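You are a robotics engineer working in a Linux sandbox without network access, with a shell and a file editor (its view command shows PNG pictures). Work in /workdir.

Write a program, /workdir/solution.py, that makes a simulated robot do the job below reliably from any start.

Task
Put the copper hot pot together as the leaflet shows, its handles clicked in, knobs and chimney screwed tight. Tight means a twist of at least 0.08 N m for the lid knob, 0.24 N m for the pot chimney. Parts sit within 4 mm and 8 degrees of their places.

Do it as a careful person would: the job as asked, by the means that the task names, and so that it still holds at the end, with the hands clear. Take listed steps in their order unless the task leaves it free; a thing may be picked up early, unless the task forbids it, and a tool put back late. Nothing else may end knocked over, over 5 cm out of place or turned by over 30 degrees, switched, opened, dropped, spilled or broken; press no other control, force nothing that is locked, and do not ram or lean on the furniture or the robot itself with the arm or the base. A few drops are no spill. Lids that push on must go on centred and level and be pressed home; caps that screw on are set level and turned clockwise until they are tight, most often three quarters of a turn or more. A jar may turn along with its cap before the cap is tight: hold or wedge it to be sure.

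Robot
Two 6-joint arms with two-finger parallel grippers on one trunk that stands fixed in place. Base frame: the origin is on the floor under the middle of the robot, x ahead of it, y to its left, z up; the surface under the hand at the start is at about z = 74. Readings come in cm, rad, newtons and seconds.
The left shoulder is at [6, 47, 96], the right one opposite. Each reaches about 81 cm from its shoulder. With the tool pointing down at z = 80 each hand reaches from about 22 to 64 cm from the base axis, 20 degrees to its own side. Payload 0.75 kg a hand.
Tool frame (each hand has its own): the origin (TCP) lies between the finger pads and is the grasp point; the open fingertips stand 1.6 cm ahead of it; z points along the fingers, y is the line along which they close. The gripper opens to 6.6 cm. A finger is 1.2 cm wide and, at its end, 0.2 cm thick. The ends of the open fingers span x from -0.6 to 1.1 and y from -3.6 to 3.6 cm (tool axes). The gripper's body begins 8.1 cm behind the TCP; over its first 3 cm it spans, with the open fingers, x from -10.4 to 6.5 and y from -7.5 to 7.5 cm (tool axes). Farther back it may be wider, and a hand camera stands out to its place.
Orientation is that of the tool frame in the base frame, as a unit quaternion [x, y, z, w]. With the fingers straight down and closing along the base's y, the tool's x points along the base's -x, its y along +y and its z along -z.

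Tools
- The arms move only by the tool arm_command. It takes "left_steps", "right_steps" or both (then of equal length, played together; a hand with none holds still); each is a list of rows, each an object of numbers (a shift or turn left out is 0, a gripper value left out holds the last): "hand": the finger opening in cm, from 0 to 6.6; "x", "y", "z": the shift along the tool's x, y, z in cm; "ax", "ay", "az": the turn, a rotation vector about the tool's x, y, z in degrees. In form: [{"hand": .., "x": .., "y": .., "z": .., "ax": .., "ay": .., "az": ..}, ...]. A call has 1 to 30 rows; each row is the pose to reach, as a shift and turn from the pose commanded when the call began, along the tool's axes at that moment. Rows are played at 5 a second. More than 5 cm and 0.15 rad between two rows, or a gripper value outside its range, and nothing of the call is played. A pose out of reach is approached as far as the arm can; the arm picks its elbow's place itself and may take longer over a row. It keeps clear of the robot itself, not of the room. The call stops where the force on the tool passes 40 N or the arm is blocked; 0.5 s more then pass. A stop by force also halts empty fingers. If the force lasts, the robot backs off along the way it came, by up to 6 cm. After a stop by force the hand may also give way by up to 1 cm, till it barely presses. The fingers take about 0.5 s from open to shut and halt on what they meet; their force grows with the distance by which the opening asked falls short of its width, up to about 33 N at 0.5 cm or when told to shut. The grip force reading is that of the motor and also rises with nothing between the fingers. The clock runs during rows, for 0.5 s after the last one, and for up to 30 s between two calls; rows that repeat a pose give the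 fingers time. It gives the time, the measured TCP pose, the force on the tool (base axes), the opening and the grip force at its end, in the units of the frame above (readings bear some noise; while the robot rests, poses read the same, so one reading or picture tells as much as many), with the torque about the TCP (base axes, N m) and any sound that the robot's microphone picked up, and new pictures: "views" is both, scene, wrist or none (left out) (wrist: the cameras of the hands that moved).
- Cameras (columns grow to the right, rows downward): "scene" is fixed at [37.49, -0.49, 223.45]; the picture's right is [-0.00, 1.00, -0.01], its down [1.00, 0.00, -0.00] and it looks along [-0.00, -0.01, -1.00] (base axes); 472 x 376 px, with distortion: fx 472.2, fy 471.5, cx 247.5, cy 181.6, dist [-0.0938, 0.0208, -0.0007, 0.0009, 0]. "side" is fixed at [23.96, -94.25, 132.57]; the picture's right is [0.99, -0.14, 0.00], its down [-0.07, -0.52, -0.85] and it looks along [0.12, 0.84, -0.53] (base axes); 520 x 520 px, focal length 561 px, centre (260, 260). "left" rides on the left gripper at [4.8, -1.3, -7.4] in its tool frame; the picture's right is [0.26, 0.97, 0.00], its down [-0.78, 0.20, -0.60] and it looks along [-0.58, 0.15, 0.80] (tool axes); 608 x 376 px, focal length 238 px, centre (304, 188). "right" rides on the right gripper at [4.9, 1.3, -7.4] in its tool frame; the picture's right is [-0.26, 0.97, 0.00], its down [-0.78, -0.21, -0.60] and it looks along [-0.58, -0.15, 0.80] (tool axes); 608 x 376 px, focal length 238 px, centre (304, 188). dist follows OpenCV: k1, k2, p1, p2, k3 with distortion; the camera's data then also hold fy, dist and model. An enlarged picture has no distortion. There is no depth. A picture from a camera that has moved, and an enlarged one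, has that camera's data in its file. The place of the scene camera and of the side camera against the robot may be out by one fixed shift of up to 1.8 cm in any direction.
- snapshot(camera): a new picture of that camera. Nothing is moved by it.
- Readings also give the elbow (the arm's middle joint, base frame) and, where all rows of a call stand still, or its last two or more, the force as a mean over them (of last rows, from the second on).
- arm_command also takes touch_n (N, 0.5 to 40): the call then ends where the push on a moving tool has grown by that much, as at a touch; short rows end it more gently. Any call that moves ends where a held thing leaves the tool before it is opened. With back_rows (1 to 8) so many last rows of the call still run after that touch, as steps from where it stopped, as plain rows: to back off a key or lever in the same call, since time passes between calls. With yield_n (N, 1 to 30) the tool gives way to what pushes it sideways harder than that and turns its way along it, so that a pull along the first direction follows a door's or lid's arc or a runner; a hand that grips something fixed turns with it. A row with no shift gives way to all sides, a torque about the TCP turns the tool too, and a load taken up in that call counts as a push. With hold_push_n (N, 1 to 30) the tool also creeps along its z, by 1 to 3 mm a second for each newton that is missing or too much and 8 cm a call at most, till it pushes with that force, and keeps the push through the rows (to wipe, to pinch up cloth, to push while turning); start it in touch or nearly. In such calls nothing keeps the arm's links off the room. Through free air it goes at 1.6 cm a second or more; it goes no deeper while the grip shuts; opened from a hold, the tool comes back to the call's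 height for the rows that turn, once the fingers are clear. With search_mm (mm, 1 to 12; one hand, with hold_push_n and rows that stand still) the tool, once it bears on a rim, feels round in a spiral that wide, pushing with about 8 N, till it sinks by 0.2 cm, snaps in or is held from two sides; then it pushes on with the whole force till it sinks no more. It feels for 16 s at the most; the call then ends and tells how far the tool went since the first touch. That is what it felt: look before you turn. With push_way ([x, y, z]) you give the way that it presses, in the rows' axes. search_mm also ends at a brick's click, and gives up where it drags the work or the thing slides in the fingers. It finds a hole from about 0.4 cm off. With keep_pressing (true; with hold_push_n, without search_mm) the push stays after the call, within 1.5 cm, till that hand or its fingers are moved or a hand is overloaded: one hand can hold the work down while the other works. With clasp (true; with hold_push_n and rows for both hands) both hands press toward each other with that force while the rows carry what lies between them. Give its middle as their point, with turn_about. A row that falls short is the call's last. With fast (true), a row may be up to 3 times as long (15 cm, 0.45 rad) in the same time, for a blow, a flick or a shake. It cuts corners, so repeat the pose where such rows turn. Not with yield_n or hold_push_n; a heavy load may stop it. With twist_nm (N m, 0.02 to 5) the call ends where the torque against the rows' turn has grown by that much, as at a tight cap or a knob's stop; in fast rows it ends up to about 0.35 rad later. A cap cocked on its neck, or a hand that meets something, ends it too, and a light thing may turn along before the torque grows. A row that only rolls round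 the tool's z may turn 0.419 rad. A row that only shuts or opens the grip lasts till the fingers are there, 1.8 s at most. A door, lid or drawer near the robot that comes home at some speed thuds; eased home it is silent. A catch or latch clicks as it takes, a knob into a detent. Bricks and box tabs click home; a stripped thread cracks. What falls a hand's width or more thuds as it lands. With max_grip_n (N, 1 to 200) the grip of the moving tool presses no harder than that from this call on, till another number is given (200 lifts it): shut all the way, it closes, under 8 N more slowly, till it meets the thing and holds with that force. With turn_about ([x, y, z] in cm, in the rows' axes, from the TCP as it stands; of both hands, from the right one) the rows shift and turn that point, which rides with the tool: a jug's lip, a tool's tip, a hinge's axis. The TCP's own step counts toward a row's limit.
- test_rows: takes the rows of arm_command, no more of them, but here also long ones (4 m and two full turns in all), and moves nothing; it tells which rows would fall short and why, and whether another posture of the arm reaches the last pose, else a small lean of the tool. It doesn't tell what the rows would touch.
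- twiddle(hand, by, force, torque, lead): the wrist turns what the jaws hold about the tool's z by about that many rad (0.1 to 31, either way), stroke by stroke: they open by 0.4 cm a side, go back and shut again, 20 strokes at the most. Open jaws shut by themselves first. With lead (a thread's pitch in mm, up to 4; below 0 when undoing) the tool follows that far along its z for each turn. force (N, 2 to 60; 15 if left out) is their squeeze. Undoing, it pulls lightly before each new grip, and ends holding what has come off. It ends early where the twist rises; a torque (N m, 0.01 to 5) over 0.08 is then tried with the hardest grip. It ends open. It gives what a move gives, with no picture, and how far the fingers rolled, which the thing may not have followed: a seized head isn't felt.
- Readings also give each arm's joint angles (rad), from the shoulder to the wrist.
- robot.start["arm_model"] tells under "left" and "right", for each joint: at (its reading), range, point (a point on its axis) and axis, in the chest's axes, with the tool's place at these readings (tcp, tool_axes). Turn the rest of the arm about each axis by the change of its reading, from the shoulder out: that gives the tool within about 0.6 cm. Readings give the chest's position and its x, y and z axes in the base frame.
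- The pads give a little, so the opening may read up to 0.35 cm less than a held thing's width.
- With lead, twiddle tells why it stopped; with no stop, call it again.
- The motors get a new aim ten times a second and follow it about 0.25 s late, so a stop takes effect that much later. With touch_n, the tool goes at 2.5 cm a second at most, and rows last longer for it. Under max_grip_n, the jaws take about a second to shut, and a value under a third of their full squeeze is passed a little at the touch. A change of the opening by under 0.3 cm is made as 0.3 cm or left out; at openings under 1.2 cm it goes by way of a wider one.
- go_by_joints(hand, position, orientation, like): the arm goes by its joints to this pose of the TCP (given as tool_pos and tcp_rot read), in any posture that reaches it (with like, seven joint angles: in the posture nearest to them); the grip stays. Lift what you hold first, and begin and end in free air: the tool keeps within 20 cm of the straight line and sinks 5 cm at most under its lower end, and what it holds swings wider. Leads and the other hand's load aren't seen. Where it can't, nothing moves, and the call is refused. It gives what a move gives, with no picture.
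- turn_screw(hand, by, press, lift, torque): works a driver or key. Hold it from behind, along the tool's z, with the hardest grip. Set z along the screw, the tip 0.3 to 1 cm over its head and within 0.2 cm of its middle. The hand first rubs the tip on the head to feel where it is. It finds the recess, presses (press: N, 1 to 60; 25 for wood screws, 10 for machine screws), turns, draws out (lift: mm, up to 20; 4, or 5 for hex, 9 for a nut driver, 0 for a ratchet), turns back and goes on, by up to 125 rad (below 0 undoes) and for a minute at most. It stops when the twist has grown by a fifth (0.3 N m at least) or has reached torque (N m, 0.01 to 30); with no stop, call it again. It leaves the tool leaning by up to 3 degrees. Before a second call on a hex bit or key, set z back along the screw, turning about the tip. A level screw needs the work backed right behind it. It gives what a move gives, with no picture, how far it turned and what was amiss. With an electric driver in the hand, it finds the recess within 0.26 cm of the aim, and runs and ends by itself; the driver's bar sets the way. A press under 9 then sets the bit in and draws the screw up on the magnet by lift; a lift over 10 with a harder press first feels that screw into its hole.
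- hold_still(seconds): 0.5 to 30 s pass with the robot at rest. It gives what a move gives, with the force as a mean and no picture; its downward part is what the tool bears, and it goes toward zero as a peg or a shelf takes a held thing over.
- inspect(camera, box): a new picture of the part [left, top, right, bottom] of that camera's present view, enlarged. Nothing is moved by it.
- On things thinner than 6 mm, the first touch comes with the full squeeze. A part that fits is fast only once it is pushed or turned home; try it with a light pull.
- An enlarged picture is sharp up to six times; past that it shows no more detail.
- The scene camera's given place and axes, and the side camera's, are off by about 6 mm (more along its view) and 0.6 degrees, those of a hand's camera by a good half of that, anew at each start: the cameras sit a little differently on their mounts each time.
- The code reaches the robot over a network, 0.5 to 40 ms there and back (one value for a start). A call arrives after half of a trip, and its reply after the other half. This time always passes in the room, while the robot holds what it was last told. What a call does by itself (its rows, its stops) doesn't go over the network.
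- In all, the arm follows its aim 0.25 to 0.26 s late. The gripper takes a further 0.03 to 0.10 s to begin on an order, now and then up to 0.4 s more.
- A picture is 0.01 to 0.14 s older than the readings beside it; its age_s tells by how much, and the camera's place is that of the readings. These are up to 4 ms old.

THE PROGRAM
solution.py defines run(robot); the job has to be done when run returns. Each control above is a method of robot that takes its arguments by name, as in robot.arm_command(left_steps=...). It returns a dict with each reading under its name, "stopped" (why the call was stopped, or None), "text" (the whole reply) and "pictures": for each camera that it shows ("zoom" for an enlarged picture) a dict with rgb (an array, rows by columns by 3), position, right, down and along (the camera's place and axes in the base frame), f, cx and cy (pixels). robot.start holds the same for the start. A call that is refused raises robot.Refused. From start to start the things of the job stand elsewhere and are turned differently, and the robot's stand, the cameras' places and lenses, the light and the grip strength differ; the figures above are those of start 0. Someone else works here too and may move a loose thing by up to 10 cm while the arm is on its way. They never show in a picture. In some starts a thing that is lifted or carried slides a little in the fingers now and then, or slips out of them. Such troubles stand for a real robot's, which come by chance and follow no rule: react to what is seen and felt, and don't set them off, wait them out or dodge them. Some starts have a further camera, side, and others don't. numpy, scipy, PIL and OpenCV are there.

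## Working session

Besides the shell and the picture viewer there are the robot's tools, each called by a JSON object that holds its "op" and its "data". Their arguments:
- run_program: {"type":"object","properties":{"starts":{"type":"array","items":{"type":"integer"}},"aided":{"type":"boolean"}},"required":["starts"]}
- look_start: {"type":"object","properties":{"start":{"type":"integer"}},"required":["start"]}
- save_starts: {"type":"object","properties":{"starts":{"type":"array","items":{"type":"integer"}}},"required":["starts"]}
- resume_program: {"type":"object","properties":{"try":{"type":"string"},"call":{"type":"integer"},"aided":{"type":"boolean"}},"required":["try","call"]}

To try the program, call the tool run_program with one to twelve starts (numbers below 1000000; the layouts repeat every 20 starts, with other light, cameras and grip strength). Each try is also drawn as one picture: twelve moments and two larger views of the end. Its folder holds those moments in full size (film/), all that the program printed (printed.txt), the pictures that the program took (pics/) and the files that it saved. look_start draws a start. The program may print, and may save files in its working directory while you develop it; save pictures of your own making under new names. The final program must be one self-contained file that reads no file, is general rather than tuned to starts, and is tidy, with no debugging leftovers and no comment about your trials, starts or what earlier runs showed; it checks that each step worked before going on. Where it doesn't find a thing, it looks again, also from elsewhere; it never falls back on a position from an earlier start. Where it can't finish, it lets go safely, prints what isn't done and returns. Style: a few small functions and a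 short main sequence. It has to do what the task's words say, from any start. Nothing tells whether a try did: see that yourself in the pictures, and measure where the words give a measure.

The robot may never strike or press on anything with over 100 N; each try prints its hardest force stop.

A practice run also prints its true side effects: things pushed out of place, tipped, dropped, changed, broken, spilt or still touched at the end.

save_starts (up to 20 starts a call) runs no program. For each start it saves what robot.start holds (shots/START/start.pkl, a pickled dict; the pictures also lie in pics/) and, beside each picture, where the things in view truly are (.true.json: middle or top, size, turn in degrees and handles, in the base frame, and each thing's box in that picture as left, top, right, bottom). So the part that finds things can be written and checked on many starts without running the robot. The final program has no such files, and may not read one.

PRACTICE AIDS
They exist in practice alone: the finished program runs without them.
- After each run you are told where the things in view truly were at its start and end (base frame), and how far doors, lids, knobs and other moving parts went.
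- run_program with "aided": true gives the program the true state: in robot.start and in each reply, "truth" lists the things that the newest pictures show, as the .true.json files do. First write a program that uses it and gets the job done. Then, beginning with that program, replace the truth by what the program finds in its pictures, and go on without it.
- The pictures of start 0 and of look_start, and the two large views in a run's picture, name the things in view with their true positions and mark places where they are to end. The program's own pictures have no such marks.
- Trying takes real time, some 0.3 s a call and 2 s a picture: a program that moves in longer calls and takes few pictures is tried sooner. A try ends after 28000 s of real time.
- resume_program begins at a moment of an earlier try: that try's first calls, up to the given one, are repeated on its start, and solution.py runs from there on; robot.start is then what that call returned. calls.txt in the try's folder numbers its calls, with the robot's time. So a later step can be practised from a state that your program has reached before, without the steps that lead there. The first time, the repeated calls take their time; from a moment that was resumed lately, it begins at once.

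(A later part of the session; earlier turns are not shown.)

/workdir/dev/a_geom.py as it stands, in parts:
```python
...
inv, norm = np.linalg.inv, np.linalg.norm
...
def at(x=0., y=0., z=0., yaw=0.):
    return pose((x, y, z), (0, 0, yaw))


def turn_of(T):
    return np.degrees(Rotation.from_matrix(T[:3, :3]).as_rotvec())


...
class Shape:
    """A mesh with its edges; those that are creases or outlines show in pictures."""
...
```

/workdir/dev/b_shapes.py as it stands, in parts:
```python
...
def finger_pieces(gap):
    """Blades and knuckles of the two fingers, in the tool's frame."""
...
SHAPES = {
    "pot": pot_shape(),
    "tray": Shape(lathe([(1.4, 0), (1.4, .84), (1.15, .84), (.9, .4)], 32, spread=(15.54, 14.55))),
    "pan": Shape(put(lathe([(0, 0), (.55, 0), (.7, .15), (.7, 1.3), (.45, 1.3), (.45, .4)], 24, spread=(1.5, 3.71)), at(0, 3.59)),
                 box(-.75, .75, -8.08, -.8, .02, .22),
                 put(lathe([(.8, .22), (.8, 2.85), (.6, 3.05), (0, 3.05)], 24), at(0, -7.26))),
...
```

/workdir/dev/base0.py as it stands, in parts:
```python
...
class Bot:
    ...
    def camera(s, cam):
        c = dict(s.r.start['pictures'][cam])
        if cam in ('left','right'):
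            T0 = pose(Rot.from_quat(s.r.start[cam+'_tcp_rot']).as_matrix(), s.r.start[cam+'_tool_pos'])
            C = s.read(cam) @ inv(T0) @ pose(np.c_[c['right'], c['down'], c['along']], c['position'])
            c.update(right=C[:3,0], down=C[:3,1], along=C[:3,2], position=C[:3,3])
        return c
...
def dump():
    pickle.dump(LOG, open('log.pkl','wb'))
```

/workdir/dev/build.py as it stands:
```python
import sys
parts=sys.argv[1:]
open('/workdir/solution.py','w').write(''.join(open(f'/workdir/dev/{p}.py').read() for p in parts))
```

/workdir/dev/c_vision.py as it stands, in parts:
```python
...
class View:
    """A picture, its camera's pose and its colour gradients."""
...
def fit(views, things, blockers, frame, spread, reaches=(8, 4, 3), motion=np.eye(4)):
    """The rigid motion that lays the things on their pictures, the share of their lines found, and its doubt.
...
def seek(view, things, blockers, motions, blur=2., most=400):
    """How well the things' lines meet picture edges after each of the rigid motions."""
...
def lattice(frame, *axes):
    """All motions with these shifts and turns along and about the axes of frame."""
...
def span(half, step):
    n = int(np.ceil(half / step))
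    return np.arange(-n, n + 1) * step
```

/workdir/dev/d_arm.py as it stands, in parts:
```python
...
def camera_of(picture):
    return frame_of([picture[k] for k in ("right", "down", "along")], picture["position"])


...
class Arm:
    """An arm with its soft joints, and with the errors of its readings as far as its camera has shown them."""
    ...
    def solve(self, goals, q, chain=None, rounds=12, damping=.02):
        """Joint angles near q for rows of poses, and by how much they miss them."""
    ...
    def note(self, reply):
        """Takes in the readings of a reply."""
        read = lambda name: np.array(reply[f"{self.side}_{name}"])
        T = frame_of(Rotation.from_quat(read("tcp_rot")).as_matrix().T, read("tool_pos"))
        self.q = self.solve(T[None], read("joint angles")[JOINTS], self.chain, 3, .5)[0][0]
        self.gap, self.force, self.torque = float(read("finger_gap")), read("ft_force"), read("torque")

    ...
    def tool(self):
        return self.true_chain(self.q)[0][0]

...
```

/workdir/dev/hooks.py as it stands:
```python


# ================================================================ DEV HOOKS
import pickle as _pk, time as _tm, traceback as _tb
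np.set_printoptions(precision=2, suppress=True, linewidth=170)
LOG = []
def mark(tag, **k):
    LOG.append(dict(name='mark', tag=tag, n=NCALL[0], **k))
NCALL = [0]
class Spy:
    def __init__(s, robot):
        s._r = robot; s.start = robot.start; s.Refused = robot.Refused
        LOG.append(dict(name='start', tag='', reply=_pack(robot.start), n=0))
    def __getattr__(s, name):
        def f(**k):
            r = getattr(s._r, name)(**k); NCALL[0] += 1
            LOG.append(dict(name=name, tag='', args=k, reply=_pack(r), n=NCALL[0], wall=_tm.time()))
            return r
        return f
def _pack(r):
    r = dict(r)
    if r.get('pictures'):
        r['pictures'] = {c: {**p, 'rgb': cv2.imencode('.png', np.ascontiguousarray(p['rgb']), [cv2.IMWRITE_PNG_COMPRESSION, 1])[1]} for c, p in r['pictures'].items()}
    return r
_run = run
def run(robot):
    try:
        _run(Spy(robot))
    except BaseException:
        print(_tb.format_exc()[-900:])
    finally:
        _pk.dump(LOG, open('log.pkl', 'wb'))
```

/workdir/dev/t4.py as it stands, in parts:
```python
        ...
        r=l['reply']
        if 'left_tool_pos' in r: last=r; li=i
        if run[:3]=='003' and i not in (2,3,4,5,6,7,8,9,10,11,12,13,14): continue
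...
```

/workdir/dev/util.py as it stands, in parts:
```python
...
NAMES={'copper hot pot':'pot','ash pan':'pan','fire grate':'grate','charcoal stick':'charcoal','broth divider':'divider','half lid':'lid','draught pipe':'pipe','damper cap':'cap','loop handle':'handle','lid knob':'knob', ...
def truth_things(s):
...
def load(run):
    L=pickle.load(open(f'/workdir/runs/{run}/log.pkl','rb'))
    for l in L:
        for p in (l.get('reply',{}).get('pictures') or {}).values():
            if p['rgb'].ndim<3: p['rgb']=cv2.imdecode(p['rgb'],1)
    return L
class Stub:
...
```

```bash
cd /workdir
cat > dev/t9.py <<'E'
import sys,glob
sys.path.insert(0,'dev')
from util import *
M=pickle.load(open('dev/mounts.pkl','rb'))
out=[]
for s in map(int,sys.argv[2:]):
    L=load(f'007_start{s}'); A={h:Arm(Stub(L[0]['reply']),h) for h in('left','right')}
    base=truth_things(s); last={}
    for l in L[1:]:
        r=l.get('reply')
        if not r: continue
        if 'left_tool_pos' in r:
            for a in A.values(): a.note(r)
        for h,p in (r.get('pictures') or {}).items():
            if h not in A: continue
            a=A[h]; th=[]
            for n,T in base:
                for t in r['truth']:
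                    if n=='pot' and NAMES[t['name']]=='pot': T=at(*t['centre'][:2],74,t['yaw'])
                th.append((SHAPES[n],T))
            C=camera_of(p); tool=C@inv(a.given_mount); mount=a.given_mount@M[s,h]
            q=a.solve(tool[None],a.q,a.chain,4,.01)[0][0]
            guess=tool@last.get(h,np.eye(4))
            v=View(p,guess@mount); F=Shape(*finger_pieces(a.gap))
            bl=lambda:[(F,v.camera@inv(mount))]
            ms=lattice(guess,[0],[0],[0],span(6,1),span(6,1),span(8,2))
            sc=seek(v,th,bl(),ms,3.); v.camera=inv(ms[sc.argmax()])@v.camera
            for k in range(4):
                m,found,sd=fit([v],th,bl(),v.camera,[1,1,1,3,3,3],(8,) if k<2 else (3,)); v.camera=inv(m)@v.camera
            true=v.camera@inv(mount); D=inv(tool)@true
            if found>.42: last[h]=D
            print(s,h,'%.2f'%found,np.round(D[:3,3]*10,1),np.round(turn_of(D),1),sd.round(3),flush=True)
            out.append(dict(s=s,h=h,q=q,tool=tool,true=true,found=found,sd=sd,mount=mount))
pickle.dump(out,open(sys.argv[1],'wb'))
E
export OMP_NUM_THREADS=1 OPENBLAS_NUM_THREADS=1; (python3 dev/t9.py dev/cal_a.pkl 0 1 4 8 > dev/o0.txt &  python3 dev/t9.py dev/cal_b.pkl 10 14 16 18 > dev/o3.txt; wait); head -40 dev/o0.txt
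```

```text
0 right 0.42 [-3.3  4.3  0.3] [-0.2 -2.   1.2] [0.22 0.21 0.08 0.29 0.29 0.1 ]
0 right 0.53 [-0.9  0.6 -0.8] [ 1.5 -1.6  1.1] [0.25 0.27 0.11 0.57 0.44 0.17]
0 right 0.41 [ 3.5 -0.5  0.2] [-2.1 -0.2  1.2] [0.06 0.05 0.04 0.13 0.17 0.14]
0 right 0.52 [ 1.5 -2.1 -3.1] [ 2.1 -0.5  1.1] [0.07 0.09 0.06 0.22 0.13 0.1 ]
0 right 0.50 [-1.1  0.8 -0. ] [ 2.  -1.1  1.1] [0.21 0.11 0.1  0.25 0.43 0.15]
0 right 0.50 [-1.2  2.3 -1.4] [ 1.1 -1.9  1.1] [0.22 0.14 0.08 0.37 0.36 0.15]
0 right 0.52 [-5.5 -4.5 -1.6] [1.4 0.8 1.5] [0.06 0.06 0.04 0.13 0.12 0.16]
0 right 0.46 [-3.6  5.3 -2.1] [-0.  -2.2  0.6] [0.04 0.07 0.05 0.2  0.11 0.08]
0 right 0.51 [-3.9  3.1  0.3] [ 0.8 -2.   1.3] [0.03 0.06 0.03 0.17 0.08 0.08]
0 right 0.50 [-3.6  3.4 -3. ] [ 1.1 -1.8  1. ] [0.05 0.08 0.07 0.21 0.13 0.16]
0 left 0.56 [-6.1  5.6 -1.3] [-2.4  0.5  3.2] [0.3  0.29 0.1  0.38 0.39 0.15]
0 left 0.53 [-2.1  1.3  2.2] [-0.1  2.   4.9] [0.1  0.14 0.1  0.28 0.24 0.2 ]
0 left 0.11 [ 2.1 -0.5  1.5] [ 6.3  9.  12.8] [0.82 0.84 0.87 2.1  2.15 2.39]
0 left 0.57 [ 0.2 -3.5  5.4] [0.8 1.4 5.1] [0.12 0.14 0.07 0.33 0.21 0.14]
0 left 0.15 [ 1.9 -5.   2.2] [ 3.9 -3.1 12.1] [0.89 0.83 0.84 1.84 1.63 1.84]
0 left 0.60 [-1.4  3.3  2.7] [-1.5  1.3  4.5] [0.17 0.2  0.09 0.36 0.32 0.21]
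0 left 0.55 [-0.4  1.3  2.9] [-1.5  1.4  3.8] [0.06 0.06 0.09 0.2  0.11 0.15]
0 left 0.54 [-1.3  3.1  1.4] [-2.1  0.8  3.3] [0.04 0.06 0.03 0.15 0.09 0.07]
1 right 0.39 [ 4.1  7.6 -1.7] [-2.1 -0.3  0.3] [0.24 0.24 0.11 0.31 0.3  0.12]
1 right 0.43 [-2.3  2.2 -2.6] [-1.  -1.   1.6] [0.07 0.08 0.05 0.18 0.16 0.11]
1 right 0.48 [-1.9  1.8 -3. ] [-1.4 -1.1  1.3] [0.13 0.12 0.09 0.26 0.27 0.15]
1 right 0.51 [-2.2 -0.8 -0.4] [-1.3 -0.2  1.9] [0.17 0.11 0.07 0.36 0.32 0.25]
1 right 0.41 [ 1.2  1.2 -1.5] [-0.7  2.   1.1] [0.14 0.15 0.09 0.37 0.33 0.2 ]
1 right 0.48 [-0.1  5.  -1.9] [-2.  -0.3  1.5] [0.07 0.06 0.03 0.14 0.14 0.07]
1 right 0.48 [-2.1  3.9 -1.7] [ 0.3 -2.5  0.3] [0.07 0.06 0.03 0.14 0.14 0.16]
1 right 0.50 [-2.5  1.8 -3.5] [-1.3 -1.5  1.2] [0.04 0.06 0.04 0.17 0.1  0.11]
1 right 0.51 [-3.1  2.7 -1.6] [ 0.7 -2.5  0.5] [0.05 0.04 0.02 0.11 0.13 0.15]
1 right 0.46 [-3.1  1.8 -3.5] [-1.2 -1.4  1.5] [0.05 0.06 0.03 0.14 0.11 0.09]
1 left 0.53 [ 1.4  3.  -1.2] [2.  1.9 0.2] [0.29 0.26 0.13 0.32 0.35 0.13]
1 left 0.53 [ 0.4  4.7 -4.6] [-1.7  1.7 -1.1] [0.4  0.63 0.55 1.6  0.94 0.75]
1 left 0.50 [ 1.4  4.  -1. ] [ 2.6  1.4 -0.2] [0.09 0.1  0.03 0.2  0.17 0.09]
1 left 0.56 [2.6 3.5 0.6] [ 2.2 -0.7 -0.7] [0.16 0.14 0.05 0.3  0.29 0.18]
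1 left 0.69 [0.  0.9 0.7] [-1.1  2.1 -0.4] [0.52 0.48 0.35 1.48 1.12 0.92]
1 left 0.51 [ 2.7  2.6 -0.6] [ 1.3 -0.7 -1.4] [0.07 0.07 0.04 0.15 0.14 0.1 ]
1 left 0.51 [1.4 6.5 1.1] [ 0.7  1.4 -1.2] [0.05 0.06 0.03 0.13 0.1  0.07]
1 left 0.49 [ 1.1  4.8 -2.6] [ 1.1 -0.4 -0.9] [0.06 0.06 0.03 0.14 0.15 0.14]
4 right 0.50 [-2.   1.4 -1.8] [ 1.4 -1.5 -2.3] [0.23 0.2  0.08 0.29 0.3  0.11]
4 right 0.55 [0.  3.3 0.8] [ 1.2  0.3 -3.6] [0.08 0.05 0.04 0.17 0.17 0.12]
4 right 0.50 [-1.1  1.2  0.5] [-2.1 -0.7 -3.1] [0.14 0.21 0.1  0.79 0.41 0.51]
4 right 0.59 [-0.7  2.1 -0.5] [ 1.5 -1.1 -3.2] [0.1  0.13 0.07 0.43 0.22 0.14]
```

```bash
cd /workdir; ls; ls dev; wc -l dev/*.py
```

```text
dev
mont.py
pics
runs
shots
solution.py
start0
__pycache__
a_geom.py
b_shapes.py
ba_io.py
base0.py
build.py
c_vision.py
cal_a.pkl
cal_b.pkl
d_arm.py
fake.py
hooks.py
kin0.py
lagdata.pkl
mounts.pkl
o0.txt
o3.txt
p_probe1.py
p_probe2.py
plot.py
shapes0.py
show.py
t1.py
t2.py
t3.py
t4.py
t5.py
t6.py
t7.py
t8.py
t9.py
util.py
  106 dev/a_geom.py
   53 dev/b_shapes.py
   20 dev/ba_io.py
   76 dev/base0.py
    3 dev/build.py
  184 dev/c_vision.py
  185 dev/d_arm.py
   28 dev/fake.py
   32 dev/hooks.py
   27 dev/kin0.py
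   45 dev/p_probe1.py
   13 dev/p_probe2.py
   19 dev/plot.py
   81 dev/shapes0.py
   12 dev/show.py
   15 dev/t1.py
   12 dev/t2.py
   26 dev/t3.py
   37 dev/t4.py
   17 dev/t5.py
   21 dev/t6.py
   32 dev/t7.py
   25 dev/t8.py
   34 dev/t9.py
   91 dev/util.py
 1194 total
```

```bash
cd /workdir/dev; cat a_geom.py b_shapes.py
```

```text
import cv2
import numpy as np
from scipy.spatial.transform import Rotation

inv, norm = np.linalg.inv, np.linalg.norm


# ---------------------------------------------------------------- poses (cm, degrees)

def pose(shift=(0, 0, 0), turn=(0, 0, 0)):
    T = np.eye(4)
    T[:3, :3] = Rotation.from_rotvec(np.radians(turn)).as_matrix()
    T[:3, 3] = shift
    return T


def at(x=0., y=0., z=0., yaw=0.):
    return pose((x, y, z), (0, 0, yaw))


def turn_of(T):
    return np.degrees(Rotation.from_matrix(T[:3, :3]).as_rotvec())


def yaw_of(T):
    return np.degrees(np.arctan2(T[1, 0] - T[0, 1], T[0, 0] + T[1, 1]))


def tilt_of(T):
    return np.degrees(np.arccos(np.clip(T[2, 2], -1, 1)))


def wrap(angle, period=360.):
    return (angle + period / 2) % period - period / 2


def apply(T, points):
    return np.asarray(points, float) @ T[:3, :3].T + T[:3, 3]


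# ---------------------------------------------------------------- meshes

def skin(rings, closed=True):
    """Triangles between successive rings of points."""
    m, n = rings.shape[:2]
    i, j = np.mgrid[:m - 1, :n if closed else n - 1].reshape(2, -1)
    a, b = i * n + j, i * n + (j + 1) % n
    return rings.reshape(-1, 3), np.r_[np.c_[a, b, b + n], np.c_[a, b + n, a + n]]


def lathe(profile, n=40, arc=None, spread=(0, 0)):
    """Turns (radius, height) points about z; spread pulls the quarters apart to a rounded rectangle."""
    angle = np.radians(np.linspace(*arc, n) if arc else (np.arange(n) + .5) * 360 / n)
    way = np.c_[np.cos(angle), np.sin(angle)]
    rings = [np.c_[max(r, 1e-3) * way + np.sign(way) * spread, np.full(n, z)] for r, z in profile]
    return skin(np.array(rings), closed=not arc)


def loft(*outlines):
    """Closed body through convex outlines of equal length."""
    rings = np.array(outlines, float)
    ends = [1e-3 * ring + .999 * ring.mean(0) for ring in rings[[0, -1]]]
    return skin(np.array([ends[0], *rings, ends[1]]))


def plate(outline, y0, y1):
    return loft(*[[(x, y, z) for x, z in outline] for y in (y0, y1)])


def box(x0, x1, y0, y1, z0, z1):
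    return plate([(x0, z0), (x1, z0), (x1, z1), (x0, z1)], y0, y1)


def wire(path, radius, n=20):
    """Round bar along a path of (x, z) points."""
    path = np.array([(x, 0, z) for x, z in path])
    along = np.gradient(path, np.r_[0, np.cumsum(norm(np.diff(path, axis=0), axis=1))], axis=0)
    side = np.cross(along / norm(along, axis=1, keepdims=True), (0, 1, 0))
    angle = np.arange(n)[:, None] * 2 * np.pi / n
    return loft(*(path[:, None] + radius * (side[:, None] * np.cos(angle) + np.sin(angle) * (0, 1, 0))))


def put(piece, T):
    return apply(T, piece[0]), piece[1]


class Shape:
    """A mesh with its edges; those that are creases or outlines show in pictures."""

    def __init__(self, *pieces):
        first = np.cumsum([0] + [len(v) for v, _ in pieces])
        self.points = np.vstack([v for v, _ in pieces])
        self.faces = np.vstack([f + k for (_, f), k in zip(pieces, first)])
        a, b, c = self.points[self.faces.T]
        normal = np.cross(b - a, c - a)
        normal /= norm(normal, axis=1, keepdims=True) + 1e-15
        sides = np.sort(self.faces[:, [0, 1, 1, 2, 2, 0]].reshape(-1, 2), axis=1)
        self.edges, one = np.unique(sides, axis=0, return_index=True)
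        other = len(sides) - 1 - np.unique(sides[::-1], axis=0, return_index=True)[1]
        self.normals = normal[one // 3], normal[other // 3]
        self.crease = (one == other) | ((self.normals[0] * self.normals[1]).sum(1) < .93)

    def lines(self, eye):
        sight = self.points[self.edges[:, 0]] - eye
        one, other = [(n * sight).sum(1) for n in self.normals]
        return self.edges[self.crease | (one * other < 0)]


# ---------------------------------------------------------------- the kit (each shape stands on z = 0)

def pot_shape():
    """The handles lie along x; the door faces -y."""
    pieces = [lathe([(0, 0), (7.98, 0), (7.98, .4), (0, .4)], 64),
              lathe([(5.38, .4), (5.38, 2.95)], arc=(-58, 238)),
              lathe([(5.38, 2.95), (5.38, 5.05), (7.58, 5.56), (9.64, 7.46), (9.94, 11.15), (10.35, 11.15),
                     (10.35, 11.9), (10.09, 11.9), (10.09, 11.48), (9.59, 11.48), (9.19, 7.5), (7.65, 5.95),
                     (3.68, 5.95), (3.68, 13.03), (3.03, 13.03), (3.03, 14.5), (2.76, 14.5), (2.76, 8.38),
                     (2.14, 8.38), (2.14, 8.1)], 64)]
    socket = lathe([(.8, 9.6), (.8, 10.96), (.5, 10.96), (.38, 10.85), (.38, 9.6)], 24)
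    for s in (1, -1):
        pieces += [box(s * 2.32, s * 2.57, -5.95, 3, .4, 1.1), box(s * 9.8, s * 12.25, -3.09, 3.09, 9.17, 9.6),
                   box(s * 9.14, s * 10.3, -.27, .27, 11.48, 12.38), *[put(socket, at(s * 11.43, y)) for y in (2.2, -2.2)]]
        ribs = box(3.6, 4.5, s * .19, s * .43, 5.95, 10.4), box(8.6, 9.5, s * .19, s * .43, 8, 10.47)
        pieces += [put(rib, at(yaw=yaw)) for rib in ribs for yaw in (45, 135, 225, 315)]
    return Shape(*pieces)


def finger_pieces(gap):
    """Blades and knuckles of the two fingers, in the tool's frame."""
    def slab(*levels):
        return loft(*[[(a, .168 - .101 * z, z), (b, .168 - .101 * z, z), (b, y, z), (a, y, z)] for a, b, y, z in levels])

    pieces = [slab((-.13, .85, .16, 1.6), (-2.47, 2.11, 3.03, -4.8)), slab((-2.47, 2.11, 3.03, -4.8), (-2, 2.3, 3, -7.4)),
              put(lathe([(0, .7), (1, .7), (1, 2.7), (0, 2.7)], 24), pose((1.82, 0, -5.03), (-90, 0, 0)))]
    return [((v + (0, gap / 2, 0)) * (1, s, 1), f) for v, f in pieces for s in (1, -1)]


BEND = [(2.2, 0), (2.2, 1)] + [(.93 + 1.27 * np.cos(a), 3.98 + 1.27 * np.sin(a)) for a in np.linspace(0, np.pi / 2, 7)]
SHAPES = {
    "pot": pot_shape(),
    "tray": Shape(lathe([(1.4, 0), (1.4, .84), (1.15, .84), (.9, .4)], 32, spread=(15.54, 14.55))),
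    "pan": Shape(put(lathe([(0, 0), (.55, 0), (.7, .15), (.7, 1.3), (.45, 1.3), (.45, .4)], 24, spread=(1.5, 3.71)), at(0, 3.59)),
                 box(-.75, .75, -8.08, -.8, .02, .22),
                 put(lathe([(.8, .22), (.8, 2.85), (.6, 3.05), (0, 3.05)], 24), at(0, -7.26))),
    "grate": Shape(lathe([(1.8, 0), (2.6, 0), (2.6, .43), (1.8, .43), (1.8, 0)]),
                   lathe([(.48, .43), (.48, 8.04), (.33, 8.19), (0, 8.19)], 24),
                   *[put(box(-1.82, 1.82, -.3, .3, 0, .43), at(yaw=yaw)) for yaw in (0, 60, 120)]),
    "charcoal": Shape(lathe([(0, 0), (2.05, 0), (2.05, 7.5), (0, 7.5)], 6), lathe([(.58, 7.5), (.58, 7.51)], 24)),
    "divider": Shape(plate([(-2.7, 0), (.7, 0), (2.7, 1.95), (2.7, 5.1), (-2.7, 5.1)], -.13, .13)),
    "handle": Shape(wire(BEND + [(-x, z) for x, z in BEND[::-1]], .39)),
    "lid": Shape(lathe([(9.96, 0), (9.96, .2), (5.53, 1.26), (3.9, 1.63), (3.21, 1.6), (3.21, 1.4), (9.96, 0)], arc=(-177.7, -2.3)),
                 put(lathe([(1.01, .8), (1.01, 1.5), (.28, 1.5), (.28, 2.97), (.18, 3.07), (0, 3.07)], 24), at(0, -6.46))),
    "knob": Shape(lathe([(0, 0), (.98, 0), (.98, 1.05), (1.38, 1.45), (1.38, 2.22), (.9, 2.58), (0, 2.58)], 32)),
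    "chimney": Shape(lathe([(3.2, 0), (3.68, 0), (3.68, .36), (3.45, .36), (3.43, 1.5), (2.53, 4.9), (2.53, 6.33),
                            (2.08, 6.33), (2.08, 7.35), (1.85, 7.35), (1.85, 5), (3.2, 1.5), (3.2, 0)])),
    "pipe": Shape(lathe([(2.28, 0), (2.53, 0), (2.53, 4.98), (2.28, 4.98), (2.28, 0)])),
    "cap": Shape(lathe([(0, 0), (2.03, 0), (2.03, .75), (2.78, .75), (2.78, .88), (1.19, 1.4), (.55, 1.47), (.55, 2),
                        (.88, 2.18), (.88, 3.17), (.59, 3.38), (0, 3.38)])),
}
```

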